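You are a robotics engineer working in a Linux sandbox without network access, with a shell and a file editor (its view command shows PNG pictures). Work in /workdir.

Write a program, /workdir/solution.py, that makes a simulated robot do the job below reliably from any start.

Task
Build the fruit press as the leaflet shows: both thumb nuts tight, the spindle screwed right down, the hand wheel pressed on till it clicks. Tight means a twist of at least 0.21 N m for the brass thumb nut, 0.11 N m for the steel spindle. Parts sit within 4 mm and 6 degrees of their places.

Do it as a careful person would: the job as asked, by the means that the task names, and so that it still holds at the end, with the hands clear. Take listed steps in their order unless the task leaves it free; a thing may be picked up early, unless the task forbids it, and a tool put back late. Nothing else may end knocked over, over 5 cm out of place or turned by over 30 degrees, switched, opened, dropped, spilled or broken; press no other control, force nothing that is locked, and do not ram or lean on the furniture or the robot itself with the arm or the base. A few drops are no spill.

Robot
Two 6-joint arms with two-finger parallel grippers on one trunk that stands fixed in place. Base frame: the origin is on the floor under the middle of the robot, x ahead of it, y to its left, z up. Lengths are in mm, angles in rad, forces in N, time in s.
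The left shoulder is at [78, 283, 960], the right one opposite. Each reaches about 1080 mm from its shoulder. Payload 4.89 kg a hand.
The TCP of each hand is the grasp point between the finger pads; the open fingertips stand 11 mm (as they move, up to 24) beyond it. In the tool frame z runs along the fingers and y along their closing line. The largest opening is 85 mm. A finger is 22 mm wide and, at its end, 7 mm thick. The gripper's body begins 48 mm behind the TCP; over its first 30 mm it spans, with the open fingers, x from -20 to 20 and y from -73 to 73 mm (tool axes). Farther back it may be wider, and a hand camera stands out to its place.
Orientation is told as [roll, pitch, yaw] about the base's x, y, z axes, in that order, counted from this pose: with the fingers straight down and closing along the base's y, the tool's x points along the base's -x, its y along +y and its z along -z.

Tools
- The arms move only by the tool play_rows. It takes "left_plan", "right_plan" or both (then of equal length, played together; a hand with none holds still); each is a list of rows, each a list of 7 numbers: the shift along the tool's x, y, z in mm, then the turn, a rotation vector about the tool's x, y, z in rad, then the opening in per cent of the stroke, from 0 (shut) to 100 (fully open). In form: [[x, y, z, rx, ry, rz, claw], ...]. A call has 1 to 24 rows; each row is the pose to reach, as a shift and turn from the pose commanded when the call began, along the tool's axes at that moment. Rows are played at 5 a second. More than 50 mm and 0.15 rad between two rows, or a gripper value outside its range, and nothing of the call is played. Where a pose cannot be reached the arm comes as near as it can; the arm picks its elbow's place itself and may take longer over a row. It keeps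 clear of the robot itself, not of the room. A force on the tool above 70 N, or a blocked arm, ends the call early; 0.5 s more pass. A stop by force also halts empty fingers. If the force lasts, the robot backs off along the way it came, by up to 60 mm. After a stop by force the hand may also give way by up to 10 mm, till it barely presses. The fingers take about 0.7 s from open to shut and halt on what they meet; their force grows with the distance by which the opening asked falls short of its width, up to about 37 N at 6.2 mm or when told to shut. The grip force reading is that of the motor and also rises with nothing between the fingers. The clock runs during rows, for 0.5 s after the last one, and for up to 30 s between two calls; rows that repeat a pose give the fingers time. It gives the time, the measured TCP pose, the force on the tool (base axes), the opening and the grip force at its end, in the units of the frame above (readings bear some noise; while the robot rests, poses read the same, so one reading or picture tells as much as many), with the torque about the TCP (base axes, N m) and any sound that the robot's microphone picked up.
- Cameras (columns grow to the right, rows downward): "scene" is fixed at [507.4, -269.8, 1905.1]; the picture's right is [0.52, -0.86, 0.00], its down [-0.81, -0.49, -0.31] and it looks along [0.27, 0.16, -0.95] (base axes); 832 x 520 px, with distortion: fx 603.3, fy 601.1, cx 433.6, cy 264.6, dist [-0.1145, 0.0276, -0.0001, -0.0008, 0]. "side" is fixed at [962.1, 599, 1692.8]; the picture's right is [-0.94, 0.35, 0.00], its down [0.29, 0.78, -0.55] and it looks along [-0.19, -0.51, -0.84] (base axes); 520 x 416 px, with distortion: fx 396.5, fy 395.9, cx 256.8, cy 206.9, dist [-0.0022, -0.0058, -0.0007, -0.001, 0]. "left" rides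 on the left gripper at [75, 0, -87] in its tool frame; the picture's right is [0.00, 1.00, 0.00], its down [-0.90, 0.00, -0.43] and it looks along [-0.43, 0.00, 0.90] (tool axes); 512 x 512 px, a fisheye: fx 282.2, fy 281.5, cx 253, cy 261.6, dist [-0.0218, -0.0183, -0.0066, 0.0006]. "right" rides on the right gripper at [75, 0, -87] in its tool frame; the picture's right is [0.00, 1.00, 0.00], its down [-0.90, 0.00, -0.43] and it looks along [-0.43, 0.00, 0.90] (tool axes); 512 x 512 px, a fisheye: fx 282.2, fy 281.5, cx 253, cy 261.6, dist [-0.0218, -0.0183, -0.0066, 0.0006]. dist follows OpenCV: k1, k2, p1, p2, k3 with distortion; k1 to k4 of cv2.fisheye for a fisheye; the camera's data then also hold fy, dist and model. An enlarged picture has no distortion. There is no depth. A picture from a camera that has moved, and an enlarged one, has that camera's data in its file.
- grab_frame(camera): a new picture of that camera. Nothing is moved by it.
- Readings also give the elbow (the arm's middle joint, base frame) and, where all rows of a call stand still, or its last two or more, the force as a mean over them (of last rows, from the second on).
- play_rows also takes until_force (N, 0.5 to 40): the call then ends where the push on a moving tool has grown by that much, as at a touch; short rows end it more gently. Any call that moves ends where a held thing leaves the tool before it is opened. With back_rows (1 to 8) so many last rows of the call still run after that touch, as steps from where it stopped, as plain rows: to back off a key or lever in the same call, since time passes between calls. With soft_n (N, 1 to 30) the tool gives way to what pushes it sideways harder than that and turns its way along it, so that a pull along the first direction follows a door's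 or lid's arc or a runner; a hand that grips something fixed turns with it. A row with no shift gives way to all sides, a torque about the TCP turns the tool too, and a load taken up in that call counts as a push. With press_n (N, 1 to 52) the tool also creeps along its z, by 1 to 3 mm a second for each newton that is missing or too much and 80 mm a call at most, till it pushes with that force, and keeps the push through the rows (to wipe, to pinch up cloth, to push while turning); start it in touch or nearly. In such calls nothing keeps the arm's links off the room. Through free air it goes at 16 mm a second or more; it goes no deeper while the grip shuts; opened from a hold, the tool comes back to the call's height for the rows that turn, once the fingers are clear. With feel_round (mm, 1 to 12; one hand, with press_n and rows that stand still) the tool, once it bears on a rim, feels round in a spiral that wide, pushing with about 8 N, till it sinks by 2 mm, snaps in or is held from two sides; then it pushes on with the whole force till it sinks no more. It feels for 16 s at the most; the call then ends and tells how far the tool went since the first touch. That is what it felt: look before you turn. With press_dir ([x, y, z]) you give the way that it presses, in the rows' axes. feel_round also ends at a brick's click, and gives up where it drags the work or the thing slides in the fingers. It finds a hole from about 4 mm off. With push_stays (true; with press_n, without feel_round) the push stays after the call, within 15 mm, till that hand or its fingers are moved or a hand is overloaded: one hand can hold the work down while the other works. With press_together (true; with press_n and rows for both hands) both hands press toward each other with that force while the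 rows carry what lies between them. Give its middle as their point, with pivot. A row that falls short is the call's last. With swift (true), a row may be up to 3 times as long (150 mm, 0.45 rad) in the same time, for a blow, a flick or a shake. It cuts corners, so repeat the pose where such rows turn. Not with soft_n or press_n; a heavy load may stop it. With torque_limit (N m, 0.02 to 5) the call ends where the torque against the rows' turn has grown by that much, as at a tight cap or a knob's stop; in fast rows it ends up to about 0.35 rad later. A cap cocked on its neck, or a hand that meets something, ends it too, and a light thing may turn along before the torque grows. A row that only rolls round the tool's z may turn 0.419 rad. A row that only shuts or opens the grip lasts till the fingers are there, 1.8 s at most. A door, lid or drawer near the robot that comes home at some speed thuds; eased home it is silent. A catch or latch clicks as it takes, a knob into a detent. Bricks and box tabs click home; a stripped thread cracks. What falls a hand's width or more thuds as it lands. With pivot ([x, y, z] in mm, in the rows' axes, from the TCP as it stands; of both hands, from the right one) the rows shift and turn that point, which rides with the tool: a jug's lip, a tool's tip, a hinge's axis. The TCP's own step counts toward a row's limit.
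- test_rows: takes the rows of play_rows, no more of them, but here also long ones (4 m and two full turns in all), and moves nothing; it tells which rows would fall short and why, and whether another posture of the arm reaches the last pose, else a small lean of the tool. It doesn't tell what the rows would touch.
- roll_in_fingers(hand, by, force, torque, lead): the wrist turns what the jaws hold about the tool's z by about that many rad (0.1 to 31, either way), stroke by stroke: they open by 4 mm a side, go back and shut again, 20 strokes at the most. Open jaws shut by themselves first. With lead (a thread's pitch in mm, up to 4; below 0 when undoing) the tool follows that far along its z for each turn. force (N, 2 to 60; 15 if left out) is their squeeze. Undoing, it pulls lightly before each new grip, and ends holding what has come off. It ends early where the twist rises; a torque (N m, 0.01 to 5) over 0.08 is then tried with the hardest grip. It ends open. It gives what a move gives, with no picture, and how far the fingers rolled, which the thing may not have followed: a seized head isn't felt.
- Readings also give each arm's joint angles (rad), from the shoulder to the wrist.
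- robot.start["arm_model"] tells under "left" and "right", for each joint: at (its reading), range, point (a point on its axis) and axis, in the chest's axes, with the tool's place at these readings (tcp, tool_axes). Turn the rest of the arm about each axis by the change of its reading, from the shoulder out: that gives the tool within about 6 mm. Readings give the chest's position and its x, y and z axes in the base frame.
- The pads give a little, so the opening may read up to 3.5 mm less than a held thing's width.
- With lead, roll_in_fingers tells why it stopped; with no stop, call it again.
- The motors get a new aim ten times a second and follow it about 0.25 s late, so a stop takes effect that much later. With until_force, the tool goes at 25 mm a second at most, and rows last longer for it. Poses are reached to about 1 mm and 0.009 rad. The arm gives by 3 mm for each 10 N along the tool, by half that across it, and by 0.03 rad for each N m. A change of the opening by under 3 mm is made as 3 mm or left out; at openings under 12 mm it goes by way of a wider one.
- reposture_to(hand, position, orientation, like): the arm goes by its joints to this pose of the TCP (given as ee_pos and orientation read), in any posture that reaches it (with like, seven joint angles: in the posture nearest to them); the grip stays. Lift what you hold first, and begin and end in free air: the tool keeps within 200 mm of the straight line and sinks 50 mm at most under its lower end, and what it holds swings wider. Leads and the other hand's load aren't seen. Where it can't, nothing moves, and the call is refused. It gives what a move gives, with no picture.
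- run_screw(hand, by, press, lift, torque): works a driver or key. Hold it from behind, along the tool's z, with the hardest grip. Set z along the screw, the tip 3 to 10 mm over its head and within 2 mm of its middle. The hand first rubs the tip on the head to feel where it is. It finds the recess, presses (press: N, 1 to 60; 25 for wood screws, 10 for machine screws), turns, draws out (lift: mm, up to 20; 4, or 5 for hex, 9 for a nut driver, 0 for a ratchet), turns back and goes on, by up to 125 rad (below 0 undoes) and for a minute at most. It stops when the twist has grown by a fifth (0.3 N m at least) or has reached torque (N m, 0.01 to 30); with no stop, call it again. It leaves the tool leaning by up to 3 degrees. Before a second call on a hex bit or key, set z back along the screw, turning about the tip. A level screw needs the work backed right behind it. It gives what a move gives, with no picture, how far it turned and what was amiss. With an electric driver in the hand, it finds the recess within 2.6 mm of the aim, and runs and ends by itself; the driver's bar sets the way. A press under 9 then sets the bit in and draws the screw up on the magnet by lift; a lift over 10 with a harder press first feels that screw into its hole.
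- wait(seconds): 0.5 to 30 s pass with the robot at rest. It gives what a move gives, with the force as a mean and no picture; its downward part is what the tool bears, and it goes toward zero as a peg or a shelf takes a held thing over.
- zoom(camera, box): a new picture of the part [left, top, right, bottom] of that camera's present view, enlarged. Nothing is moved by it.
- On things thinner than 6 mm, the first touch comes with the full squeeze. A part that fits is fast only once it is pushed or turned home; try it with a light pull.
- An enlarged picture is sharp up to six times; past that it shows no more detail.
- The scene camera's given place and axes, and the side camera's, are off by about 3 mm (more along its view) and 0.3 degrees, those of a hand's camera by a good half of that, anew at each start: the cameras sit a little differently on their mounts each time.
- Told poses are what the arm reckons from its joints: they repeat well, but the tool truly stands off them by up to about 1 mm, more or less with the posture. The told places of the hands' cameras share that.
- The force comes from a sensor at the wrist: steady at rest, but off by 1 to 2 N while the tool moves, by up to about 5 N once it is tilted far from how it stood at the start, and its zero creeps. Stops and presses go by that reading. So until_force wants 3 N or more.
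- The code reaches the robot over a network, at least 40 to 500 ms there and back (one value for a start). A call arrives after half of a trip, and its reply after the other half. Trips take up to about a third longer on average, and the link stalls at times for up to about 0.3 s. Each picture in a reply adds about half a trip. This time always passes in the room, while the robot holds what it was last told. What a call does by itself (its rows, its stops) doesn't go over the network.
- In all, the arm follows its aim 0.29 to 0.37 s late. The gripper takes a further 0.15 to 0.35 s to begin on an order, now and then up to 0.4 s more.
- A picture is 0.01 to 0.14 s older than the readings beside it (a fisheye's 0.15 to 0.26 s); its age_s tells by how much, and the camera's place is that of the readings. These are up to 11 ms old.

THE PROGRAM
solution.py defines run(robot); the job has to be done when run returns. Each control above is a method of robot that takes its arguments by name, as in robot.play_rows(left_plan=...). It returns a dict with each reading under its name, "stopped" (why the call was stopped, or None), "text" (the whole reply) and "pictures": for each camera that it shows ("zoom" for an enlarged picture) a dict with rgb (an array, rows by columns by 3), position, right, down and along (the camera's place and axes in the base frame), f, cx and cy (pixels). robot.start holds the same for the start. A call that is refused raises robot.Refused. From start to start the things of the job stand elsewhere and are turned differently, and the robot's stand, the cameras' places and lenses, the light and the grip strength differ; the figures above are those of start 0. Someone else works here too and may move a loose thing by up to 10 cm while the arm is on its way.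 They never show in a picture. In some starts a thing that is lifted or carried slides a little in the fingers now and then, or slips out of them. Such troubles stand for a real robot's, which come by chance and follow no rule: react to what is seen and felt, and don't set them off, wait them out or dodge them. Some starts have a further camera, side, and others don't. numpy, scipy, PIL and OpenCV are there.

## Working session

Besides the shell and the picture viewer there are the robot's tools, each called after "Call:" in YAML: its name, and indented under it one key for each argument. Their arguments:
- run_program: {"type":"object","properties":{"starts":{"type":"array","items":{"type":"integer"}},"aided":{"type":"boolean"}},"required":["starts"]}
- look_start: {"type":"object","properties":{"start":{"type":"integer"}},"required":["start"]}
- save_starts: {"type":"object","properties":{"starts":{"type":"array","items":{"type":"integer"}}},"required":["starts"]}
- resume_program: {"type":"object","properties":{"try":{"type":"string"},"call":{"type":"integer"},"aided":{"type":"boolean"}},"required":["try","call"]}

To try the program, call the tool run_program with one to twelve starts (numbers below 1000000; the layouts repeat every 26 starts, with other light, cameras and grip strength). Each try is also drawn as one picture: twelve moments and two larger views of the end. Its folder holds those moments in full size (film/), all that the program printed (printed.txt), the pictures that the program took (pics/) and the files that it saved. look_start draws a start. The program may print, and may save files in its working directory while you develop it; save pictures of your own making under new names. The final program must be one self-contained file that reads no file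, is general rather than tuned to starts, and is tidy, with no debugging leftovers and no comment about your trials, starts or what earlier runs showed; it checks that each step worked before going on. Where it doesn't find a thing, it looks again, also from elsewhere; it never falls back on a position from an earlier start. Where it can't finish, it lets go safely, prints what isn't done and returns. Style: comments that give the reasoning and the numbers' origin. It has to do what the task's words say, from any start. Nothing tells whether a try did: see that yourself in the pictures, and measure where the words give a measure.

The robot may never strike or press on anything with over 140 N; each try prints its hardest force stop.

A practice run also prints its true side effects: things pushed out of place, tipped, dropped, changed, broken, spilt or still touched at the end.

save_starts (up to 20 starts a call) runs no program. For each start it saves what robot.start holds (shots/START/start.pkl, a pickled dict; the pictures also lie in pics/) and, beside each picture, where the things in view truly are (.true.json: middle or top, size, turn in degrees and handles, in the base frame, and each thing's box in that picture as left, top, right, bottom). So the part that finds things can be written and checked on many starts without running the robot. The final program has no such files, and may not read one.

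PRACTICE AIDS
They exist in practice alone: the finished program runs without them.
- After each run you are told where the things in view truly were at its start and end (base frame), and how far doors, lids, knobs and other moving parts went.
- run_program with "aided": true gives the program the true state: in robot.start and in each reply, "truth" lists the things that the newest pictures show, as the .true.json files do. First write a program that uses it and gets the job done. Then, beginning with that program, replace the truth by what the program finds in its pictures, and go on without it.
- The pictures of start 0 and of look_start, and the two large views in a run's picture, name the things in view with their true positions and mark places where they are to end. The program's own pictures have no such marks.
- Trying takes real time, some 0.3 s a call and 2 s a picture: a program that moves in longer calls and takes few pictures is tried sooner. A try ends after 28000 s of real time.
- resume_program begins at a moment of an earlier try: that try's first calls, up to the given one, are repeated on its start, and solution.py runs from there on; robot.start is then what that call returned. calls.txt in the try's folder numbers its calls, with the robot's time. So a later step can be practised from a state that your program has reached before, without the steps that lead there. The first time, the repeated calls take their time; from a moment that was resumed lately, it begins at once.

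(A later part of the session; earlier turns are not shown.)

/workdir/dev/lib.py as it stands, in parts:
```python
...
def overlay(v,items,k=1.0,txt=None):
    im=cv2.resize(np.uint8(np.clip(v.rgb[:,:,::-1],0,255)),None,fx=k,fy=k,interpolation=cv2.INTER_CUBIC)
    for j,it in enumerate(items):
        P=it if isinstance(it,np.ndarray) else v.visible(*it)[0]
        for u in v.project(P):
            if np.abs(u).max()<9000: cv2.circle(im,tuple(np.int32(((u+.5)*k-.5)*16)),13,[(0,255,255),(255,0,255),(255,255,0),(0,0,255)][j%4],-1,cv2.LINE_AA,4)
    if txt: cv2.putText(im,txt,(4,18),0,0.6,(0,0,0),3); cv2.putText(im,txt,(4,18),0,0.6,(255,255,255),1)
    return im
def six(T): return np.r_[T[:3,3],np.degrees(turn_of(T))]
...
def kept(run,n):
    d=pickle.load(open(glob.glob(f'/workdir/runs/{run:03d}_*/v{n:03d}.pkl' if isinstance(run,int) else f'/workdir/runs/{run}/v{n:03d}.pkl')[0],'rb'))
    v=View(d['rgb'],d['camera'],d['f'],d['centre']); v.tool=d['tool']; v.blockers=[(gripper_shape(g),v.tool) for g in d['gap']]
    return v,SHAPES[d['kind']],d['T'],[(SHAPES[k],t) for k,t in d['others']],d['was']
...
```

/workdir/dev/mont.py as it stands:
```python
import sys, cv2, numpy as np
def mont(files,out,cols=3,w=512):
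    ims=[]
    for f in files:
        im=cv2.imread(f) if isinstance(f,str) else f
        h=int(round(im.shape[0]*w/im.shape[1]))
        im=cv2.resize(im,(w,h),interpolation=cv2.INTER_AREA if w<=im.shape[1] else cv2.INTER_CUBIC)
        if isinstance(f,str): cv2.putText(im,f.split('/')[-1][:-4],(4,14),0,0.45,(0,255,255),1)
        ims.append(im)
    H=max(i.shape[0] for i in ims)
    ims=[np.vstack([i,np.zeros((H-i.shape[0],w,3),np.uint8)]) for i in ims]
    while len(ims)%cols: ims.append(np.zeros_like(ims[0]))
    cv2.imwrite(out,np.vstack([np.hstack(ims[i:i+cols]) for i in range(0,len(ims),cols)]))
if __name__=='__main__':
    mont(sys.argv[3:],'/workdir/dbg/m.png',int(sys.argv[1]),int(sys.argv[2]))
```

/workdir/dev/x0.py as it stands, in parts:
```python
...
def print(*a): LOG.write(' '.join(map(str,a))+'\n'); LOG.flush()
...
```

```bash
cd /workdir && cat src/80_job.py dev/dbg.py
```

```text
# ---------------------------------------------------------------- the job

@dataclasses.dataclass
class Joint:
    """How a part goes into its place."""
    kind: str
    place: np.ndarray       # its pose in the pan's frame; for a threaded part where the thread takes
    rise: float             # it is measured from this far above, where it is still 12 mm or more clear
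    gauge: Thing = None     # the thing that it is measured against
    within: float = 130.0   # and how much of that, round the place
    aside: float = 0.0      # the look is taken from this far to the side, where the part hides the gauge
    run: float = 0.0        # how far it goes on down when it is screwed or pressed
    lead: float = 0.0       # a thread's pitch
    torque: float = 0.0     # and its twist: a third over the task's, well short of the pads' slipping at 0.45 N m
    along: tuple = ()       # the ways that the fingers may point, in the pan's frame, if they are not free
    part: Thing = None
    troubles: int = 0

    @property
    def done(self):
        return self.part is not None and self.part.fitted


def leaflet_steps(bench):
    """The leaflet's steps 2 to 10. The staves go in round the side away from the spout first."""
    pan, ring, hoop, bar = (bench.one(kind) for kind in ("pan", "ring", "hoop", "bar"))
    slot = pose((SLOT_R, 0, FLOOR + SLOT_FLOOR), Z * np.pi / 2)
    staves = [Joint("stave", upright(0, 0, 0, k * np.pi / 4) @ slot, 28, ring) for k in range(8)]
    staves[4].along = unit(0.6 * Y - Z), unit(-0.8 * Y - Z)     # between a post and a neighbour the hand leans aside
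    bar_top, spindle_seat = SHOULDER + BAR_H, SHOULDER + BUSH_H - COLLAR_LOW
    return [
        Joint("ring", pose(FLOOR * Z), 25, pan),
        *staves,
        Joint("hoop", pose((FLOOR + SLOT_FLOOR + STAVE_H + HOOP_ROOF - HOOP_H) * Z), 30, ring),
        Joint("plate", pose(BOSS * Z), 110, hoop),
        Joint("bar", pose(SHOULDER * Z), 50, pan, aside=26),
        *(Joint("nut", pose((x, 0, bar_top + 8)), 40, pan, 45, run=8, lead=1.5, torque=0.28, along=(-Z,))
          for x in (POST_X, -POST_X)),
        Joint("spindle", pose((spindle_seat + 12) * Z), 50, bar, 55, run=12, lead=3.0, torque=0.16, along=(-Z,)),
        Joint("wheel", pose((spindle_seat + COLLAR_TOP + 1.5) * Z), 36, bar, run=1.5, along=(-Z,)),
    ]


STAY = (0 * Z, 0 * Z)       # the way of a pan that is left where it is


def pan_room(points, T, way):
    """The level room between each point and a pan at T, its spout included, along a way of shifts."""
    rooms = []
    for (start, end), (centre, radius) in itertools.product(zip(way, way[1:]), ((0 * Z, 104), (-115 * Y, 18))):
        arms, leg = (points - carry(T, centre) - start)[:, :2], (end - start)[:2]
        share = np.clip(arms @ leg / max(leg @ leg, 1e-9), 0, 1)
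        rooms.append(length(arms - share[:, None] * leg) - radius)
    return np.min(rooms, 0)


class Job(Hands):
    def __init__(self, robot):
        super().__init__(robot)
        self.steps = []
        self.scene_error = None     # of the scene camera's places, as a hand's camera tells

    @property
    def pending(self):
        return [joint for joint in self.steps if not joint.done]

    def build(self):
        for arm in self.arms:
            arm.free_move(arm.parking)
            if not arm.calibrate():
                print(f"The {arm.side} camera could not be checked on its fingers; its told place is used.")
        self.bench.survey(self.overviews())
        self.steps = leaflet_steps(self.bench)
        self.work()

    def work(self):
        """Does the first step that is not done. After any trouble it clears its hands and takes stock."""
        troubled = False
        while self.pending:
            try:
                if troubled:
                    self.stand_clear()
                    self.bench.resurvey(self.overviews())
                if self.pending[0].kind == "ring":
                    self.ready_pan()
                self.fit(self.pending[0])
                troubled = False
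                save_bench(self)
            except Trouble as trouble:
                note("TROUBLE", trouble)
                troubled, joint = True, (self.pending or self.steps)[0]
                joint.troubles += 1
                if joint.troubles > 7:
                    raise
                print(f"Taking stock: {trouble}.")

    def overviews(self):
        """Views of the table, each taken only when the earlier ones did not show everything."""
        view = enlarged(self.robot, "scene")
        if self.scene_error is not None:
            view.camera = shifted(view.camera, self.scene_error)
        yield view
        if "side" in self.robot.start["pictures"]:
            yield enlarged(self.robot, "side")
        if self.bench.table is not None:
            front = self.bench.table[:3, 3] - TABLE_HALF[0] * X
            for arm, out in itertools.product(self.arms, (150, 450)):
                below = front + arm.sign * out * Y
                self.travel(arm, arm.within_reach(pose(below + 360 * Z - 20 * X) @ tool_axes(0)))
                corners = np.c_[rectangle(110, 110), np.zeros(4)]
                yield arm.look([below + 220 * X + corner + corners for corner in corners], 20)

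    def stand_clear(self):
        """Puts down what a hand still holds, and parks both."""
        for arm in self.arms:
            if arm.held and arm.grips:
                self.put_aside(arm)
            elif arm.held or min(self.bench.clearance(arm, arm.aim, arm.gap)) < 8:
                self.let_go(arm)
        for arm in self.arms:
            self.travel(arm, arm.parking)

    def withdraw(self):
        """Ends with empty hands, clear of everything. If there is no better way, a load goes straight down."""
        for attempt in range(4):
            try:
                for arm in self.arms:
                    if attempt > 1 and arm.held:
                        arm.move(shifted(arm.aim, (TABLE_Z + 10 - arm.aim[2, 3]) * Z), mm=5, until_force=6)
                        self.let_go(arm)
                return self.stand_clear()
            except (Trouble, self.robot.Refused) as trouble:
                print(f"The hands are not yet clear: {trouble}.")

    # -- step 1: the pan, within both arms' reach

    def sight_pan(self):
        """Measures the pan from over its posts; gives the arm that looked."""
        pan = self.bench.one("pan")
        arm = self.hover(pan, 170)
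        T = self.sight(arm, pan, [18, 18, 0, 0, 0, 0.12], level=True)
        if self.scene_error is None:        # the scene camera errs alike on all things
            self.scene_error = (T - pan.T)[:3, 3]
            for thing in self.bench.things:
                thing.T = shifted(thing.T, self.scene_error)
            self.bench.table = shifted(self.bench.table, self.scene_error)
        self.bench.put(pan, T)
        return arm

    def strain(self, T):
        """How hard it is to reach all places on a pan at T. Where it may, a hand leans to reach farther."""
        total = 0.0
        for joint in self.pending:
            top = carry(T @ joint.place, (SHAPES[joint.kind].bounds[1][2] + 15) * Z)
            costs = []
            for arm in self.arms:
                fetch = max(reach_spare(arm, thing.middle) for thing in self.bench.loose(joint.kind))
                if not joint.along:
                    spare = reach_spare(arm, top + 30 * Z)
                    costs.append((max(0, 20 - spare) / 70) ** 2 + min(3, (max(0, 20 - fetch) / 70) ** 2))
                for along in joint.along:
                    spare = reach_spare(arm, top + (50 if joint.run else 10) * Z, T[:3, :3] @ along)
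                    costs.append(min(4 * np.exp(-spare / 12), 30 - spare / 10) + 4 * (fetch < 15))
            total += min(costs)
        return total

    def plan_pull(self):
        """The best way for the pan, of one or two straight pulls; None if it is best left where it is.

        Gives the way's shifts and, for its first pull, the parts in the way and the arm and pose that hook it.
        """
        bench, pan = self.bench, self.bench.one("pan")
        others = [thing for thing in bench.things if thing is not pan]
        outlines = [cv2.convexHull(np.float32(carry(thing.T, thing.shape.skin)[:, :2]))[:, 0] for thing in others]
        outlines = [np.linspace(outline, np.roll(outline, 1, 0), 7).reshape(-1, 2) for outline in outlines]
        points, starts = np.pad(np.vstack(outlines), ((0, 0), (0, 1))), np.cumsum([0, *map(len, outlines[:-1])])
        fixed = np.array([thing.kind not in PINCHES or thing.holder is not None for thing in others])
        needs = np.minimum(12, np.minimum.reduceat(pan_room(points, pan.T, STAY), starts) - 1)

        def rate(way):
            """A way's cost and what is in it. Racks, block and leaflet have to stay where they are."""
            rooms = np.minimum.reduceat(pan_room(points, pan.T, way), starts)
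            blocks = rooms < needs
            cost = 3 * blocks.sum() + 4 * np.exp(-rooms[~blocks] / 10).sum() + NO_WAY * (blocks & fixed).any()
            return cost + (length(np.diff(way, axis=0)) / 100 + 1.5).sum(), list(itertools.compress(others, blocks))

        limit = self.strain(pan.T) + rate(STAY)[0] - 2
        shifts = [np.array([x, y, 0.0]) for x in range(-390, 31, 15) for y in range(-300, 301, 15)]
        shifts = [s for s in shifts if length(s) > 25 and bench.on_table(pan.T[:3, 3] + s, 108) and rate([s, s])[0] < limit]
        ends = sorted((self.strain(shifted(pan.T, shift)), k) for k, shift in enumerate(shifts))
        ways = [(strain, [0 * Z, shifts[k]]) for strain, k in ends]
        ways += [(strain, [0 * Z, via, shifts[k]]) for strain, k in ends[:40:4] for via in shifts[::2]]
        for cost, way in sorted(((strain + rate(way)[0], way) for strain, way in ways), key=lambda pair: pair[0]):
            if cost >= limit:
                break
            hooks = (self.plan_hook(start, end, rate(way)[1]) for start, end in zip(way, way[1:]))
            first = next(hooks)
            if first and all(hooks):
                return way, rate(way[:2])[1], *first
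        return None

    def plan_hook(self, start, end, but):
        """An arm and a pose, in the pan's frame, with the open fingers inside the rim that leads."""
        bench, pan, shift = self.bench, self.bench.one("pan"), end - start
        for lean, sense, arm in itertools.product(np.radians([0, 10, 20, 30]), (1, -1), self.arms):
            facing = np.arctan2(*(-sense * shift)[1::-1])       # the camera may be on either side
            # The tips stand 62 mm from the middle, 14 short of the rim, their lowest corner on the floor.
            tips = carry(pan.T, (FLOOR + 11 * np.sin(lean)) * Z) + 62 * unit(shift)
            hook = back(pose(tips) @ tool_axes(facing, sense * lean), fingertip(FULL_GAP))
            down = [shifted(hook, up * Z) for up in (3.5, 20, 40, 60)]
            along = [shifted(hook, start + share * shift + up * Z) for share in np.linspace(0, 1, 8) for up in (0, 60)]
            others = [thing for thing in bench.things if thing is not pan]
            if (all(arm.spare(T) > 10 for T in along)
                    and all(min(bench.clearance(arm, T, FULL_GAP, others)) > 3 for T in down)
                    and all(min(bench.clearance(arm, T, FULL_GAP, [pan, *but])) > 8 for T in along)):
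                return arm, inverse(pan.T) @ hook
        return None

    def ready_pan(self):
        """Pulls the pan nearer if need be. At 35 N it is too heavy for one hand's pinch, but it slides at 20 N."""
        pan = self.bench.one("pan")
        self.sight_pan()
        for _ in range(7):
            pull = self.plan_pull()
            note("PULL", self.strain(pan.T), pull and (np.array(pull[0])[1:, :2].tolist(), [thing.kind for thing in pull[1]], pull[2].side, int(np.degrees(np.pi - tilt_of(pull[3])))))
            if pull is None:
                return
            way, blocking, arm, hook = pull
            for thing in blocking:
                self.inspect(thing)
                self.move_aside(thing, way)
            shift = way[1]
            arm.opening = FULL_GAP
            self.travel(arm, shifted(pan.T @ hook, 60 * Z))
            pan.T = self.sight(arm, pan, [8, 8, 0, 0, 0, 0.06])
            hook = pan.T @ hook
            arm.free_move(shifted(hook, 20 * Z), mm=12)
            arm.move(shifted(hook, 0.5 * Z), mm=3, until_force=5)
            start = arm.measured
            if start[2, 3] > hook[2, 3] + 4:
                raise Trouble("the fingers did not get down into the pan")
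            # The fingers go 14 mm to meet the rim, and the arm gives by 6 more.
            stopped = arm.move(shifted(start, shift + 20 * unit(shift)), mm=6, until_force=40)
            note("pulled", stopped, arm.measured[:3, 3] - start[:3, 3], arm.force)
            arm.free_move(shifted(arm.aim, -20 * unit(shift)), mm=4)
            pan.T = shifted(pan.T, (arm.aim - start)[:3, 3] * [1, 1, 0])
            arm.free_move(shifted(arm.aim, 60 * Z), mm=10)
            self.sight_pan()

    # -- stopovers

    def shelves(self, thing, arms, way=STAY):
        """Places to put a thing down, best first, each with what it would stand in.

        Places on the table are within the arms' reach, and clear of the pan and of its way.
        """
        bench = self.bench
        yield from bench.holes(thing)
        if thing.kind == "spindle":     # it cannot stand on its tip
            return
        clutter = KDTree(np.vstack([carry(T, shape.skin)[:, :2] for shape, T in bench.shapes(thing)]))
        places = []
        for x, y in itertools.product(np.arange(-330, 100, 20), np.arange(-580, 581, 20)):
            for yaw in (0, np.pi / 2) if thing.shape.period == np.pi else (0,):
                trial = Thing(thing.kind, bench.table @ upright(x, y, 0, yaw))
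                outline = carry(trial.T, thing.shape.skin[::7])
                if bench.on_table(outline, 15):
                    room = clutter.query(outline[:, :2], distance_upper_bound=60)[0].min()
                    if room > 15 and pan_room(outline, bench.one("pan").T, way).min() > 30:
                        spare = min(reach_spare(arm, trial.middle + 60 * Z) for arm in arms)
                        places.append((min(room, 45) + min(spare, 40) - apart(trial.T, thing.T) / 20, trial.T))
        for _, T in sorted(places, key=lambda place: -place[0])[:60:4]:
            yield T, None

    def set_down(self, arm, goal, holder):
        thing = arm.held
        goal = self.insert(arm, goal, Joint(thing.kind, goal, depth_in(holder) + 16, holder))
        self.let_go(arm)
        self.confirm(arm, thing, goal, holder)

    def move_aside(self, thing, way=STAY, arms=None):
        """Moves a part out of the pan's way, or to where it can be taken the way it has to be."""
        arms = arms or [max(self.arms, key=lambda arm: reach_spare(arm, thing.middle))]
        for goal, holder in self.shelves(thing, arms, way):
            plan = plan_transfer(self.bench, self.arms, [thing], goal, depth_in(holder) + 16)
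            if plan:
                note("PLAN aside", thing.kind, plan.arm.side, plan.grip.lean, plan.grip.width, plan.goal)
                self.take(plan)
                return self.set_down(plan.arm, plan.goal, holder)
        thing.astray = True
        raise Trouble(f"no hand can get at the {thing.kind}")

    def put_aside(self, arm):
        """Puts down a load that did not go in, to take it afresh: on a free place, or where it came from."""
        thing = arm.held
        grip = types.SimpleNamespace(pose=inverse(arm.hold), width=arm.width)
        for goal, holder in self.shelves(thing, [arm]):
            rise = depth_in(holder) + 16
            goal = best_station(self.bench, arm, thing, goal, grip, rise, 40.0)[1]
            if goal is not None and plan_route(self.bench, arm, arm.aim, shifted(goal, rise * Z) @ grip.pose,
                                               arm.gap, thing, arm.hold):
                return self.set_down(arm, goal, holder)
        start, holder = thing.trip[0]
        self.set_down(arm, start, holder)

    # -- steps 2 to 10

    def plan(self, joint, things):
        """How one of the things gets to the joint, if need be after a stopover."""
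        for _ in range(3):
            goal = self.bench.one("pan").T @ joint.place
            plan = plan_transfer(self.bench, self.arms, things, goal, joint.rise, square=joint.run > 0)
            if plan:
                note("PLAN", joint.kind, plan.arm.side, plan.grip.lean, plan.grip.width)
                return plan
            self.move_aside(things[0], arms=self.arms)
        raise Trouble(f"no hand can bring the {joint.kind} to its place")

    def fit(self, joint):
        pan = self.bench.one("pan")
        if joint.kind == "hoop":
            self.check_staves()
        # Lying staves go first, while there is room for a low hand; then far ones, for a leaning hand wants
        # room on the near side. A part that a broken-off attempt has left in the joint leaves no choice.
        things = sorted(self.bench.loose(joint.kind), key=lambda thing: (tilt_of(thing.T) < 1, -thing.T[0, 3]))
        self.inspect(things[0])
        begun = [thing for thing in things if length((thing.T - pan.T @ joint.place)[:3, 3]) < 16]
        plan = self.plan(joint, begun or things)
        arm, thing, on_pan = plan.arm, plan.thing, inverse(pan.T) @ plan.goal
        if begun and joint.lead:        # it is on its thread, and must not be pulled
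            goal, thing.T = plan.goal, plan.start
            self.approach(arm, thing, plan.grip)
        else:
            self.take(plan)
            goal = self.insert(arm, pan.T @ on_pan, joint)
            thing.T = upright(*(arm.measured @ arm.hold)[:3, 3], yaw_of(goal))
        goal, joint.part = shifted(goal, -joint.run * Z), thing
        if joint.lead:
            self.screw(arm, thing, plan.grip, joint, goal[2, 3])
        elif joint.run:
            self.press(arm)
        if joint.run:                   # the twist and the height, or the click, have shown that it is home
            thing.T, thing.holder, arm.held = goal, pan, None
        self.let_go(arm)
        if not joint.run:
            self.confirm(arm, thing, goal, pan)
            self.true_up(joint)

    def true_up(self, joint):
        """A stave that leans by under 3 degrees rights itself; one past that stays so, and would miss the hoop."""
        for _ in range(3):
            goal = self.bench.one("pan").T @ joint.place
            if lean_of(joint.part.T, goal) > 0.035:
                note("STRAIGHTEN", lean_of(joint.part.T, goal))
                self.straighten(joint.part, goal)

    def check_staves(self):
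        pan, arm = self.bench.one("pan"), self.sight_pan()
        staves = [joint for joint in self.steps if joint.kind == "stave"]
        for joint in staves:
            self.confirm(arm, joint.part, pan.T @ joint.place, pan)
        for joint in staves:
            self.true_up(joint)


def run(robot):
    robot = spy(robot)
    job = Job(robot)
    try:
        job.build()
    except (Trouble, robot.Refused) as trouble:
        left = ", ".join(joint.kind for joint in job.pending) or "all parts"
        print(f"Not finished: {trouble}. Still to fit: {left}.")
    job.withdraw()
import pickle as _pickle
_ROBOT=[None]; _N=[0]
def _fmt(x):
    if isinstance(x,np.ndarray) and x.shape==(4,4): return str(np.r_[x[:3,3],np.degrees(turn_of(x))].round(1).tolist())
    if isinstance(x,np.ndarray): return str(x.round(2).tolist())
    if isinstance(x,float): return '%.2f'%x
    return str(x)
def note(*a):
    with open('log.txt','a') as f: print('#%d'%_CALLS[0],*[_fmt(x) for x in a],file=f)
_CALLS=[0]
def keep(kind,view,shape,T,others,quality,was):
    _N[0]+=1
    if view.tool is None: note('scene',kind,quality,T); return
    d=inverse(was)@T
    note('see',_N[0],kind,quality,T,'d',np.r_[T[:3,3]-was[:3,3],np.degrees(turn_of(T@inverse(was)))].round(1),_true(kind,T))
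    im=np.uint8(np.clip(view.rgb[:,:,::-1],0,255)).copy()
    for u in view.project(view.visible(shape,T,others)[0]):
        cv2.circle(im,tuple(np.int32(u*16)),13,(255,0,255),-1,cv2.LINE_AA,4)
    cv2.putText(im,'%d %s %.2f'%(_N[0],kind,quality),(4,22),0,0.8,(0,0,0),4); cv2.putText(im,'%d %s %.2f'%(_N[0],kind,quality),(4,22),0,0.8,(255,255,255),2)
    cv2.imwrite('v%03d.jpg'%_N[0],im)
    _pickle.dump(dict(kind=kind,rgb=np.uint8(np.clip(view.rgb,0,255)),camera=view.camera,f=view.f,centre=view.centre,tool=view.tool,
        gap=[k for k,g in GRIPPERS.items() if view.blockers and g is view.blockers[0][0]],T=T,was=was,
        others=[([k for k in SHAPES if SHAPES[k] is s][0],t) for s,t in others]),open('v%03d.pkl'%_N[0],'wb'))
class _Spy:
    def __init__(self,robot): self._r=robot; self.start=robot.start; self.Refused=robot.Refused
    def __getattr__(self,name):
        f=getattr(self._r,name)
        def call(**k):
            _CALLS[0]+=1
            r=f(**k)
            if name=='zoom': _TRUTH[0]=r.get('truth')
            if r.get('stopped') and 'as much as was asked' not in r['stopped'] or name=='roll_in_fingers' or any(w in r['text'].lower() for w in ('sound','click','thud','crack','heard')):
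                with open('texts.txt','a') as g: print('#%d'%_CALLS[0],name,{a:b for a,b in k.items() if 'plan' not in a},' | '.join(l for l in r['text'].split('\n') if not l.startswith(('left','right','chest'))),file=g)
            return r
        return call
def spy(robot): return _Spy(robot)
def save_bench(job):
    b=job.bench
    _pickle.dump(dict(table=b.table,things=[(t.kind,t.T,b.things.index(t.holder) if t.holder else None,t.astray) for t in b.things],
        mounts=[a.mount for a in job.arms],sags=[a.sag for a in job.arms],aims=[a.aim for a in job.arms],
        parts=[b.things.index(j.part) if j.part else None for j in job.steps],err=job.scene_error,n=_N[0]),open('bench%d.pkl'%_CALLS[0],'wb'))
def load_bench(job,d):
    b=job.bench; b.table=d['table']
    for k,T,h,r in d['things']: b.add(k,T).astray=r
    for t,w in zip(b.things,d['things']): t.holder=None if w[2] is None else b.things[w[2]]
    for a,m,g in zip(job.arms,d['mounts'],d['sags']): a.mount=m; a.sag=g; a.aim=a.measured; a.adrift=True
    job.steps=leaflet_steps(b); job.scene_error=d['err']; _N[0]=d['n']
    for j,k in zip(job.steps,d['parts']): j.part=None if k is None else b.things[k]
_TRUTH=[None]
_NAMES=dict(pan='pan',ring='ring',stave='stave',hoop='hoop',plate='plate',bar='bar',nut='nut',spindle='spindle')
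def _true(kind,T):
    c=carry(T,np.mean(SHAPES[kind].bounds,0))
    L=[t for t in _TRUTH[0] or [] if kind in _NAMES and t['name'].split()[-1]==kind]
    if not L: return ''
    t=min(L,key=lambda t:length(t['centre']-c)); e=(c-t['centre']).round().astype(int)
    return ('ERR%s'%e.tolist() if np.abs(e).max()>2 else '')+(' TILT%d'%t['tilt'] if t['tilt']>1 else '')
```

```bash
cd /workdir && cat dev/lg.sh dev/vm.py dev/slides.py; cat dev/lib.py | head -120; ls runs | tail -20
```

```text
#!/bin/bash
# lg.sh run start [sed range]
f=/workdir/runs/$(printf %03d $1)_start$2/log.txt
grep -v ' find ' $f | sed -e 's/stopped in row \([0-9]*\) ([a-z]* hand): the force on the tool changed.*tool got/TOUCH/' -e 's/the twist at the wrist rose to the torque asked for/TIGHT/' -e 's/, /,/g' -e 's/-0\.0\b/0/g' -e 's/\.0\b//g' | sed -n "${3:-1,\$}p"
import sys,cv2,glob,numpy as np
# vm.py run size cols n n n ...
d=sorted(glob.glob(f'/workdir/runs/{int(sys.argv[1]):03d}_*'))[0] if sys.argv[1].isdigit() else '/workdir/runs/'+sys.argv[1]
size=int(sys.argv[2]); cols=int(sys.argv[3]); ims=[]
for n in sys.argv[4:]:
    im=cv2.imread(f'{d}/v{int(n):03d}.jpg' if n.isdigit() else f'{d}/{n}'); k=size/max(im.shape[:2]); im=cv2.resize(im,None,fx=k,fy=k,interpolation=cv2.INTER_AREA)
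    c=np.zeros((size,size,3),np.uint8); c[:im.shape[0],:im.shape[1]]=im[:size,:size]; ims.append(c)
while len(ims)%cols: ims.append(ims[0]*0)
cv2.imwrite('/workdir/dbg/m.png',np.vstack([np.hstack(ims[i:i+cols]) for i in range(0,len(ims),cols)]))
import glob,re,sys,numpy as np
for f in sorted(sum([glob.glob(f'/workdir/runs/{int(r):03d}_*/log.txt') for r in sys.argv[1:]],[])):
    L=open(f).read().split('\n'); out=[]; kind=None
    for a,b in zip(L,L[1:]):
        if ' PLAN ' in a: kind=a.split('PLAN')[1].split('[')[0].strip()
        if 'gripped' in a and ' see ' in b:
            d=np.array(eval(re.search(r' d (\[.*?\])',b).group(1)))
            if np.abs(d).max()>1.6 or 'ERR' in b: out.append('%s: %s q%s d%s %s'%(b.split()[0],kind,b.split()[4],d.tolist(),b.split(']')[2] if 'ERR' in b else ''))
        if 'lowered' in a and 'None' not in a or 'lowered None' in a and abs(float(a.split()[3]))>2: out.append('%s %s short %s'%(a.split()[0],kind,re.findall(r'(-?\d+\.\d\d) \[',a)[-1]))
        if 'TROUBLE' in a or 'STRAIGHT' in a: out.append(a[:90])
        if ' see ' in a and 'ERR' in a and 'pan' not in a and ' 0.00 ' not in a: out.append('%s %s %s q%s %s'%(*a.split()[:1],*a.split()[2:5],a[a.index('ERR'):]))
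    print(f.split('/')[3],*out[:14],sep='\n    ')
import glob, sys, pickle, time, json
import numpy as np, cv2
np.set_printoptions(suppress=True,precision=2,linewidth=200)
for f in sorted(glob.glob('/workdir/src/*.py')): exec(compile(open(f).read(),f,'exec'))
sys.path.insert(0,'/workdir/dev')
from mont import mont
def vz(z,mount=None):
    v=View(z['rgb'],camera_pose(z),z['f'],(z['cx'],z['cy'])); v.tool=v.camera@inverse(CAMERA)
    if mount is not None: v.camera=v.tool@mount
    return v
def overlay(v,items,k=1.0,txt=None):
    im=cv2.resize(np.uint8(np.clip(v.rgb[:,:,::-1],0,255)),None,fx=k,fy=k,interpolation=cv2.INTER_CUBIC)
    for j,it in enumerate(items):
        P=it if isinstance(it,np.ndarray) else v.visible(*it)[0]
        for u in v.project(P):
            if np.abs(u).max()<9000: cv2.circle(im,tuple(np.int32(((u+.5)*k-.5)*16)),13,[(0,255,255),(255,0,255),(255,255,0),(0,0,255)][j%4],-1,cv2.LINE_AA,4)
    if txt: cv2.putText(im,txt,(4,18),0,0.6,(0,0,0),3); cv2.putText(im,txt,(4,18),0,0.6,(255,255,255),1)
    return im
def six(T): return np.r_[T[:3,3],np.degrees(turn_of(T))]
def hv(d):
    v=View(d['rgb'],d['camera'],d['f'],d['centre']); v.tool=d['tool']; v.blockers=[(gripper_shape(d['gap']),v.tool)]; return v
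def scene(s):
    f=glob.glob(f'/workdir/runs/*_start{s}/scene.pkl')
    if f:
        D=pickle.load(open(f[0],'rb')); return View(D['rgb'],D['camera'],D['f'],D['centre'],np.float32(D['known']))
    return stitch(pickle.load(open(f'/workdir/runs/008_start{s}/data.pkl','rb'))['tiles'])
def note(*a): pass
def keep(*a,**k): pass
def world(s):
    b=Bench(); b.table,W=pickle.load(open(f'/workdir/dbg/world{s}.pkl','rb'))
    for k,T,h in W: b.add(k,T,None if h is None else b.things[h])
    return b
class FakeRobot:
    def __init__(self,s): self.start=pickle.load(open(f'/workdir/shots/{s}/start.pkl','rb'))
def kept(run,n):
    d=pickle.load(open(glob.glob(f'/workdir/runs/{run:03d}_*/v{n:03d}.pkl' if isinstance(run,int) else f'/workdir/runs/{run}/v{n:03d}.pkl')[0],'rb'))
    v=View(d['rgb'],d['camera'],d['f'],d['centre']); v.tool=d['tool']; v.blockers=[(gripper_shape(g),v.tool) for g in d['gap']]
    return v,SHAPES[d['kind']],d['T'],[(SHAPES[k],t) for k,t in d['others']],d['was']
def loadjob(run,s,call):
    ns=dict(globals()); exec(open('/workdir/dev/dbg.py').read(),ns)
    d=pickle.load(open(f'/workdir/runs/{run:03d}_start{s}/bench{call}.pkl','rb'))
    job=Job(FakeRobot(s)); ns['load_bench'](job,d)
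    for a,T in zip(job.arms,d['aims']): a.aim=T
    return job
019_start31
019_start32
019_start33
019_start34
019_start35
019_start40
019_start42
019_start45
020_start26
020_start27
020_start29
020_start30
020_start36
020_start37
020_start38
020_start39
020_start43
020_start44
020_start61
020_start66
```

```bash
cd /workdir && grep -n -E "STRAIGHTEN|touch|TROUBLE|PLAN|lowered" runs/020_start36/log.txt | cut -c1-220 | head -80
```

```text
21:#34 PLAN ring right 0.00 18
24:#42 TROUBLE the right arm was stopped on its way: stopped in row 12 (right hand): the held thing left the tool; the commanded pose is now the measured one
42:#58 PLAN ring right -0.26 18
47:#71 lowered None 0.12 [-1.1, 0.2, 3.1] 18.00
50:#75 PLAN stave left 0.00 30
55:#90 lowered None 0.24 [-0.5, 0.1, 4.1] 30.00
57:#94 STRAIGHTEN 0.08
59:#98 touch stopped in row 12 (left hand): the force on the tool changed by as much as was asked; the commanded pose now lies on the row's line, as far along as the tool got 0.03 [0.2, 0.1, 1.5] [0.12, -7.47, 0.29]
61:#102 STRAIGHTEN 0.09
63:#106 touch stopped in row 11 (left hand): the force on the tool changed by as much as was asked; the commanded pose now lies on the row's line, as far along as the tool got 0.04 [0.0, 0.2, 1.7] [0.14, -8.64, 0.39]
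65:#110 STRAIGHTEN 0.09
67:#114 touch stopped in row 12 (left hand): the force on the tool changed by as much as was asked; the commanded pose now lies on the row's line, as far along as the tool got 0.13 [-0.1, 0.1, 1.3] [0.19, -8.72, 0.4]
70:#118 PLAN stave left 0.00 8
75:#131 lowered None 0.68 [-0.2, 0.2, 3.6] 8.00
78:#135 PLAN stave left 0.26 8
83:#147 lowered None -0.06 [-0.2, -0.1, 3.3] 8.00
86:#151 PLAN stave left 0.00 8
91:#163 lowered None 0.18 [0.2, -0.8, 3.3] 8.00
94:#167 PLAN stave left 0.79 8
99:#180 lowered stopped in row 9 (left hand): the force on the tool changed by as much as was asked; the commanded pose now lies on the row's line, as far along as the tool got 11.55 [-0.6, -0.8, 0.5] 8.00
102:#187 lowered None -0.17 [-0.6, -0.6, 2.2] 8.00
105:#191 PLAN stave left 0.00 8
110:#203 lowered None 0.37 [-0.4, -0.3, 4.5] 8.00
113:#207 PLAN stave left 0.00 8
118:#221 lowered None 0.14 [-0.3, -0.3, 4.3] 8.00
121:#225 PLAN stave left 0.00 8
126:#237 lowered None -0.19 [0.1, -0.2, 4.3] 8.00
137:#253 STRAIGHTEN 0.10
139:#259 touch stopped in row 12 (left hand): the force on the tool changed by as much as was asked; the commanded pose now lies on the row's line, as far along as the tool got -0.15 [0.4, -0.3, 1.7] [0.27, -8.89, 0.42]
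141:#263 STRAIGHTEN 0.09
143:#267 touch stopped in row 12 (left hand): the force on the tool changed by as much as was asked; the commanded pose now lies on the row's line, as far along as the tool got -0.09 [0.3, -0.4, 1.9] [0.27, -8.91, 0.42]
145:#271 STRAIGHTEN 0.09
147:#275 touch stopped in row 11 (left hand): the force on the tool changed by as much as was asked; the commanded pose now lies on the row's line, as far along as the tool got 0.32 [0.4, 0.0, 1.3] [0.23, -8.91, 0.42]
150:#279 PLAN hoop right 0.00 19
155:#295 lowered None 1.17 [0.6, 0.4, 5.3] 19.50
157:#299 TROUBLE the hoop sits 5.0 mm off its place
```

```bash
cd /workdir && dev/lg.sh 20 36 '28,52' | cut -c1-200; echo ...; dev/lg.sh 20 36 '105,150' | cut -c1-200; ls runs/020_start36 | grep -v '^v' | head -30
```

```text
#58 cost 4.61
#58 PLAN ring right -0.26 18
#61 see 18 ring 0.70 [942.6,-46.7,739.4,0,0,113] d [0.1,0.1,-0.6,0,0,0] 
#64 gripped 18.00 [-0.3,0.3,-0.8]
#68 see 19 ring 0.70 [771.3,-1.3,801.2,-0.3,0.3,92.4] d [-0.1,0.8,-0.1,-0.1,0,0.1] 
#69 see 20 pan 0.72 [771.1,-1.7,740,0,0,-87.5] d [0.4,1.5,0,0,0,0] 
#71 lowered None 0.12 [-1.1,0.2,3.1] 18.00
#75 see 21 ring 0.75 [770.8,-1.8,776.4,0,0,92.4] d [-0.3,-0.1,0.4,0,0,-0.1] 
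#75 cost 1.92
#75 PLAN stave left 0.00 30
#79 see 22 stave 0.81 [919,323.4,748,-0.3,0,-9.4] d [-1,-0.8,0,-0.3,0,0.1] 
#82 gripped 30.00 [0,0,0.7]
#87 see 23 stave 0.89 [773.1,-50.5,808,0.1,0.7,-177.7] d [0.3,0.7,0.9,0.2,-0.3,-0.1] 
#88 see 24 ring 0.80 [769.8,-2.8,776.1,0,0,92.4] d [-1.3,-1.2,0.1,0,0,-0.1] 
#90 lowered None 0.24 [-0.5,0.1,4.1] 30.00
#94 see 25 stave 0.87 [771.7,-53.3,779.3,0,-7.1,-177.6] d [-0.2,-0.5,0.3,-4.6,-0.1,-0.1]  TILT5
#94 STRAIGHTEN 0.08
#96 see 26 stave 0.86 [771.8,-53.2,779.2,-4.5,0,2.3] d [-0.2,-0.4,0.2,-4.5,-0.1,-0.1]  TILT5
#98 touch TOUCH 0.03 [0.2,0.1,1.5] [0.12,-7.47,0.29]
#102 see 27 stave 0.83 [771.7,-53.3,779.2,-5.2,0,2.3] d [-0.2,-0.5,0.2,-5.2,-0.1,-0.1]  TILT6
#102 STRAIGHTEN 0.09
#104 see 28 stave 0.84 [771.9,-53.3,779.2,-5.2,0,2.3] d [0,-0.5,0.2,-5.2,-0.1,-0.1]  TILT6
#106 touch TOUCH 0.04 [0,0.2,1.7] [0.14,-8.64,0.39]
#110 see 29 stave 0.83 [771.8,-53.3,779.2,-5.3,0,2.3] d [-0.1,-0.5,0.2,-5.3,-0.1,0]  TILT6
#110 STRAIGHTEN 0.09
...
#221 lowered None 0.14 [-0.3,-0.3,4.3] 8.00
#225 see 57 stave 0.72 [719.1,-4.8,779.4,-0.8,0.7,-87.9] d [-1,0,0.4,-0.1,1,-0.2] 
#225 cost 1.19
#225 PLAN stave left 0.00 8
#227 see 58 stave 0.78 [798.8,155.4,748,-0.1,0,-0.6] d [-1.1,-0.3,0,-0.1,0,0.1] 
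#230 gripped 8.00 [0.6,-0.4,0.7]
#234 see 59 stave 0.86 [736.9,-39.4,806.4,0.1,-0.1,-42.3] d [0,-0.5,0.3,-0.2,0.1,0] 
#235 see 60 ring 0.85 [769.8,-2.6,776,0,0,92.3] d [-0.2,0.1,0,0,0,0] 
#237 lowered None -0.19 [0.1,-0.2,4.3] 8.00
#241 see 61 stave 0.75 [735.4,-39.8,779.5,-0.2,0.1,-43.1] d [-0.5,-0.5,0.5,-0.1,0.2,-0.4] 
#245 see 62 pan 0.81 [770.7,-3,740,0,0,-87.4] d [0.9,-0.4,0,0,0,0.3] 
#246 see 63 stave 0.77 [773.1,-53.1,779.5,-5.6,-0.3,2] d [0.1,-0.1,0.5,-5.6,-0.4,-0.5]  TILT6
#247 see 64 stave 0.85 [807.9,-36.5,779.5,-0.1,0.1,47.3] d [0.3,0.2,0.5,-0.1,0,-0.3] 
#248 see 65 stave 0.73 [820.5,-0.2,779.5,-0.1,0.2,92.4] d [-0.1,0.5,0.5,-0.1,0.1,-0.2] 
#249 see 66 stave 0.76 [804.1,34.3,779.4,0.1,0.3,137] d [-0.3,0.4,0.4,-0.2,0.2,-0.6] 
#250 see 67 stave 0.78 [768.6,46.9,779.6,0.1,-0.1,-178] d [0.2,-0.1,0.6,-0.1,0,-0.6] 
#251 see 68 stave 0.86 [734.2,31.2,779.7,-0.2,-0.3,-132.4] d [0.4,0.4,0.7,-0.3,0.1,0] 
#252 see 69 stave 0.79 [721,-4.6,779.5,-0.2,-0.1,-87.7] d [0.3,0.7,0.5,-0.2,0.1,-0.3] 
#253 see 70 stave 0.83 [736.6,-39.5,779.5,-0.1,0,-43] d [-0.4,0.4,0.5,-0.1,0,-0.6] 
#253 STRAIGHTEN 0.10
#257 see 71 stave 0.81 [771.8,-53.3,779.3,-5.4,-0.1,2.4] d [-1.1,-0.4,0.3,-5.4,-0.2,-0.2]  TILT6
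#259 touch TOUCH -0.15 [0.4,-0.3,1.7] [0.27,-8.89,0.42]
#263 see 72 stave 0.80 [771.9,-53.2,779.2,-5.4,0,2.3] d [-1,-0.2,0.2,-5.4,-0.1,-0.3]  TILT6
#263 STRAIGHTEN 0.09
#265 see 73 stave 0.81 [771.9,-53.1,779.4,-5.4,-0.1,2.3] d [-1,-0.1,0.4,-5.4,-0.2,-0.3]  TILT6
#267 touch TOUCH -0.09 [0.3,-0.4,1.9] [0.27,-8.91,0.42]
#271 see 74 stave 0.81 [771.8,-53.3,779.3,-5.4,0,2.3] d [-1.1,-0.3,0.3,-5.4,-0.2,-0.3]  TILT6
#271 STRAIGHTEN 0.09
#273 see 75 stave 0.81 [772,-53.2,779.1,-5.4,0,2.3] d [-0.9,-0.2,0.1,-5.4,-0.2,-0.3]  TILT6
#275 touch TOUCH 0.32 [0.4,0,1.3] [0.23,-8.91,0.42]
#279 see 76 stave 0.80 [771.7,-53.2,779,-5.3,0,2.3] d [-1.3,-0.2,0,-5.3,-0.1,-0.3]  TILT6
#279 cost 0.73
#279 PLAN hoop right 0.00 19
#284 see 77 hoop 0.77 [908,-433.2,739.9,0,0,0] d [-0.3,-1.1,-0.1,0,0,0] 
#287 gripped 19.20 [-0.8,0.1,0.9]
#292 see 78 hoop 0.84 [770.3,-2.3,892.3,0.2,0.2,47.8] d [0,0.3,0,0.3,0.2,0] 
#293 see 79 ring 0.79 [770.6,-2.6,776.3,0,0,92.3] d [-0.1,0.3,0.3,0,0,-0.3] 
#295 lowered None 1.17 [0.6,0.4,5.3] 19.50
#299 see 80 hoop 0.56 [770.6,-2.3,868,-1.1,0.8,47.3] d [0.1,0.4,5,-1.3,0.3,0]  TILT7
#299 TROUBLE the hoop sits 5 mm off its place
#310 scene pan 0.67 [770.5,-3.4,740,0,0,-87.4]
#310 scene rack 0.95 [909.7,262.2,740,0,0,170.5]
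#310 scene rack 0.93 [800.8,218.9,740,0,0,-0.7]
#310 scene hoop 0.71 [770.3,-2.2,868,-1.1,0.8,47.3]
#310 scene bar 0.79 [706.6,256,740,0,0,109.5]
#310 scene wheel 0.75 [725.4,-428.8,740,0,0,0]
bench118.pkl
bench135.pkl
bench151.pkl
bench167.pkl
bench191.pkl
bench207.pkl
bench225.pkl
bench241.pkl
bench75.pkl
calls.txt
film
film.png
log.txt
pics
printed.txt
solution.py
texts.txt
```

```bash
cd /workdir && grep -n -B3 -A5 STRAIGHTEN runs/018_start15/log.txt | cut -c1-200; grep -l STRAIGHTEN runs/*/log.txt
```

```text
129-#290 see 55 ring 0.78 [799.1, -64.5, 776.0, 0.0, 0.0, 93.1] d [0.2, 0.4, 0.0, 0.0, 0.0, 0.1] 
130-#292 lowered None 0.30 [0.5, -0.2, 3.1] 8.00
131-#296 see 56 stave 0.79 [849.5, -61.9, 779.3, -2.0, -2.4, 92.8] d [0.5, -0.1, 0.3, 0.3, -2.7, -0.3]  TILT3
132:#296 STRAIGHTEN 0.05
133-#298 see 57 stave 0.85 [848.9, -62.6, 779.5, -2.0, -1.9, 92.9] d [-0.1, -0.8, 0.5, -0.0, -2.5, -0.2]  TILT3
134-#300 touch stopped in row 13 (right hand): the force on the tool changed by as much as was asked; the commanded pose now lies on the row's line, as far along as the tool got -1.36 [1.2, -0.3, 0.2]
135-#304 see 58 stave 0.87 [848.6, -62.4, 779.4, -0.2, 0.0, 93.0] d [-0.5, -0.6, 0.4, -0.1, -0.1, -0.1] 
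136-#304 cost 1.58
137-#304 PLAN stave right 0.00 8
runs/018_start15/log.txt
runs/020_start36/log.txt
```

```bash
cd /workdir && python3 dev/slides.py 20 | cut -c1-170
```

```text
020_start26
    #118: stave left 0.79 8 q0.90 d[-2.6, -0.1, 1.2, -0.1, 2.6, 0.1] 
    #308 TROUBLE the right arm was stopped on its way: stopped in row 7 (right hand): the held
    #361: wheel right 0.00 25 q0.83 d[-0.5, 0.0, 0.2, -0.3, 1.8, -0.0] 
020_start27
    #28: ring right 0.00 18 q0.75 d[-0.5, -0.2, -3.6, -0.2, 1.1, -0.0] 
    #47: stave left -0.52 30 q0.81 d[0.1, -0.5, -0.2, -0.2, 0.1, 0.1]  ERR[0, 0, 3
    #47 7 stave q0.81 ERR[0, 0, 3]
    #50 stave left -0.52 30 short 2.69
    #54 9 stave q0.82 ERR[0, 1, 3]
    #57 stave left -0.52 30 short 3.34
    #60 stave left -0.52 30 short 3.34
    #63 stave left -0.52 30 short 3.14
    #66 stave left -0.52 30 short 3.34
    #69 stave left -0.52 30 short 3.54
    #72 stave left -0.52 30 short 3.44
    #75 stave left -0.52 30 short 3.24
    #78 stave left -0.52 30 short 3.24
    #81 stave left -0.52 30 short 3.44
020_start29
    #113: stave left 0.79 8 q0.91 d[-5.0, 0.2, -0.2, 0.2, 3.4, -0.2] 
    #116 stave left 0.79 8 short 11.27
    #123 stave left 0.79 8 short 11.33
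    #126 stave left 0.79 8 short 11.43
    #129 stave left 0.79 8 short 11.33
    #132 stave left 0.79 8 short 11.33
    #135 stave left 0.79 8 short 9.13
    #138 stave left 0.79 8 short 11.03
    #141 stave left 0.79 8 short 11.43
    #144 stave left 0.79 8 short 11.53
    #147 stave left 0.79 8 short 11.63
    #150 stave left 0.79 8 short 11.43
020_start30
    #213: hoop right 0.00 19 q0.76 d[0.9, 0.7, 0.7, 0.1, 0.1, -0.4]  ERR[-1, 3, 1
    #213 50 hoop q0.76 ERR[-1, 3, 1]
020_start36
    #42 TROUBLE the right arm was stopped on its way: stopped in row 12 (right hand): the held
    #94 STRAIGHTEN 0.08
    #102 STRAIGHTEN 0.09
    #110 STRAIGHTEN 0.09
    #177: stave left 0.79 8 q0.87 d[-2.8, -0.1, -1.2, -0.0, 2.5, 0.0]  ERR[-3, 0, -1
    #177 45 stave q0.87 ERR[-3, 0, -1]
    #180 stave left 0.79 8 short 11.55
    #253 STRAIGHTEN 0.10
    #263 STRAIGHTEN 0.09
    #271 STRAIGHTEN 0.09
    #299 TROUBLE the hoop sits 5.0 mm off its place
020_start37
    #50 stave left -0.26 30 short 10.73
    #113 stave left 0.26 8 short 10.62
    #120 stave left 0.26 8 short 10.29
    #123 stave left 0.26 8 short 10.79
    #140: stave left 0.79 8 q0.84 d[-1.1, -0.0, -0.7, -0.0, 2.3, -0.2] 
    #159 stave left 0.00 8 short 10.45
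020_start38
    #130: stave left 0.79 8 q0.92 d[-3.6, -0.1, 0.0, -0.2, 3.4, 0.2] 
    #133 stave left 0.79 8 short 10.87
    #210 TROUBLE the right arm was stopped on its way: stopped in row 5 (right hand): the forc
020_start39
    #120: stave left 0.79 8 q0.87 d[-4.9, 0.0, -0.6, 0.2, 2.8, -0.0] 
    #123 stave left 0.79 8 short 11.57
    #351: wheel right 0.00 25 q0.82 d[-0.1, -0.1, 0.1, -1.0, 1.7, -0.0] 
020_start43
    #76 stave left -0.26 30 short 11.15
    #113: stave left 0.26 8 q0.89 d[-0.1, 1.8, 0.4, 0.6, 0.0, 0.0] 
    #147: stave left 0.79 8 q0.85 d[-3.9, 0.1, 1.1, 0.2, 2.7, -0.0] 
    #239 TROUBLE the fingers shut to 0 mm on the plate
    #352 spindle right 0.00 26 short -1.19
020_start44
    #77: stave right 0.26 8 q0.90 d[-1.0, -1.2, -2.1, -0.1, 0.0, 0.1] 
    #129: stave left 0.79 8 q0.88 d[0.1, -0.0, -0.7, 0.1, 2.0, 0.1] 
    #205 TROUBLE the right arm was stopped on its way: stopped in row 4 (right hand): the held
    #267 TROUBLE the left arm was stopped on its way: stopped in row 4 (left hand): the force 
    #392 TROUBLE the right arm was stopped on its way: stopped in row 4 (right hand): the held
020_start61
    #79 stave right 0.26 8 short 10.17
    #121 stave left 0.26 8 short 10.54
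    #142: stave left 0.79 8 q0.88 d[-6.3, 0.5, -1.0, 0.4, 3.5, -0.0]  ERR[-5, 0, -1
    #142 27 stave q0.88 ERR[-5, 0, -1]
    #145 stave left 0.79 8 short 11.18
    #147 TROUBLE the stave stops 11 mm short of its place
    #150 29 stave q0.86 ERR[-4, 0, -1] TILT4
    #153 stave left 0.79 8 short 11.11
    #155 TROUBLE the stave stops 11 mm short of its place
    #157 31 stave q0.85 ERR[-5, 0, -2] TILT4
    #160 stave left 0.79 8 short 11.00
    #162 TROUBLE the stave stops 11 mm short of its place
    #164 33 stave q0.87 ERR[-4, 0, -2] TILT4
    #167 stave left 0.79 8 short 10.49
020_start66
    #92 stave left 0.00 8 short 9.78
    #99 stave left 0.00 8 short 10.44
    #102 stave left 0.00 8 short 10.74
    #121 stave left 0.26 8 short 11.18
    #150 31 stave q0.71 ERR[3, 1, 0]
    #157: stave left 0.79 8 q0.89 d[-3.9, 0.3, -0.4, 0.2, 2.7, -0.1]  ERR[3, 1, 0
    #157 32 stave q0.89 ERR[3, 1, 0]
    #176 stave left 0.00 8 short 10.96
    #244: hoop right 0.00 19 q0.76 d[0.0, 1.0, -3.4, 1.6, -0.8, -0.0] 
    #260: plate right 0.00 18 q0.72 d[-1.0, -0.5, -1.7, -0.1, 0.3, -0.0] 
```

```bash
cd /workdir && cat > dev/t30.py <<'EOF'
exec(open('/workdir/dev/lib.py').read())
ims=[]
for run,n in (('020_start61',27),('020_start39',None),('020_start29',None),('020_start66',32)):
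    if n is None:
        L=open(f'runs/{run}/log.txt').read().split('\n')
        i=[k for k,l in enumerate(L) if 'PLAN stave left 0.79' in l][0]
        n=int([l for l in L[i:i+5] if ' see ' in l][1].split()[2])
    v,sh,T,oth,was=kept(run,n)
    print(run,n,six(T),six(was),v.f)
    ims.append(overlay(v,[(sh,T,oth),(sh,was,oth)],1.0,run))
cv2.imwrite('dbg/m.png',np.vstack([np.hstack(ims[:2]),np.hstack(ims[2:])]))
EOF
python3 dev/t30.py
```

```text
020_start61 27 [780.09 -18.14 806.37   0.5    3.5   -0.62] [786.4  -18.59 807.33   0.08  -0.    -0.57] 578.2
020_start39 25 [745.01  78.57 806.53   0.22   2.84   0.05] [749.91  78.54 807.13   0.05   0.05   0.06] 559.1
020_start29 23 [789.95  39.22 806.22   0.32   3.67   0.58] [794.99  38.98 806.44   0.09   0.29   0.74] 576.6
020_start66 32 [769.36  38.62 806.62   0.1    2.71  -1.97] [773.25  38.36 807.02  -0.09   0.05  -1.85] 554.7
```

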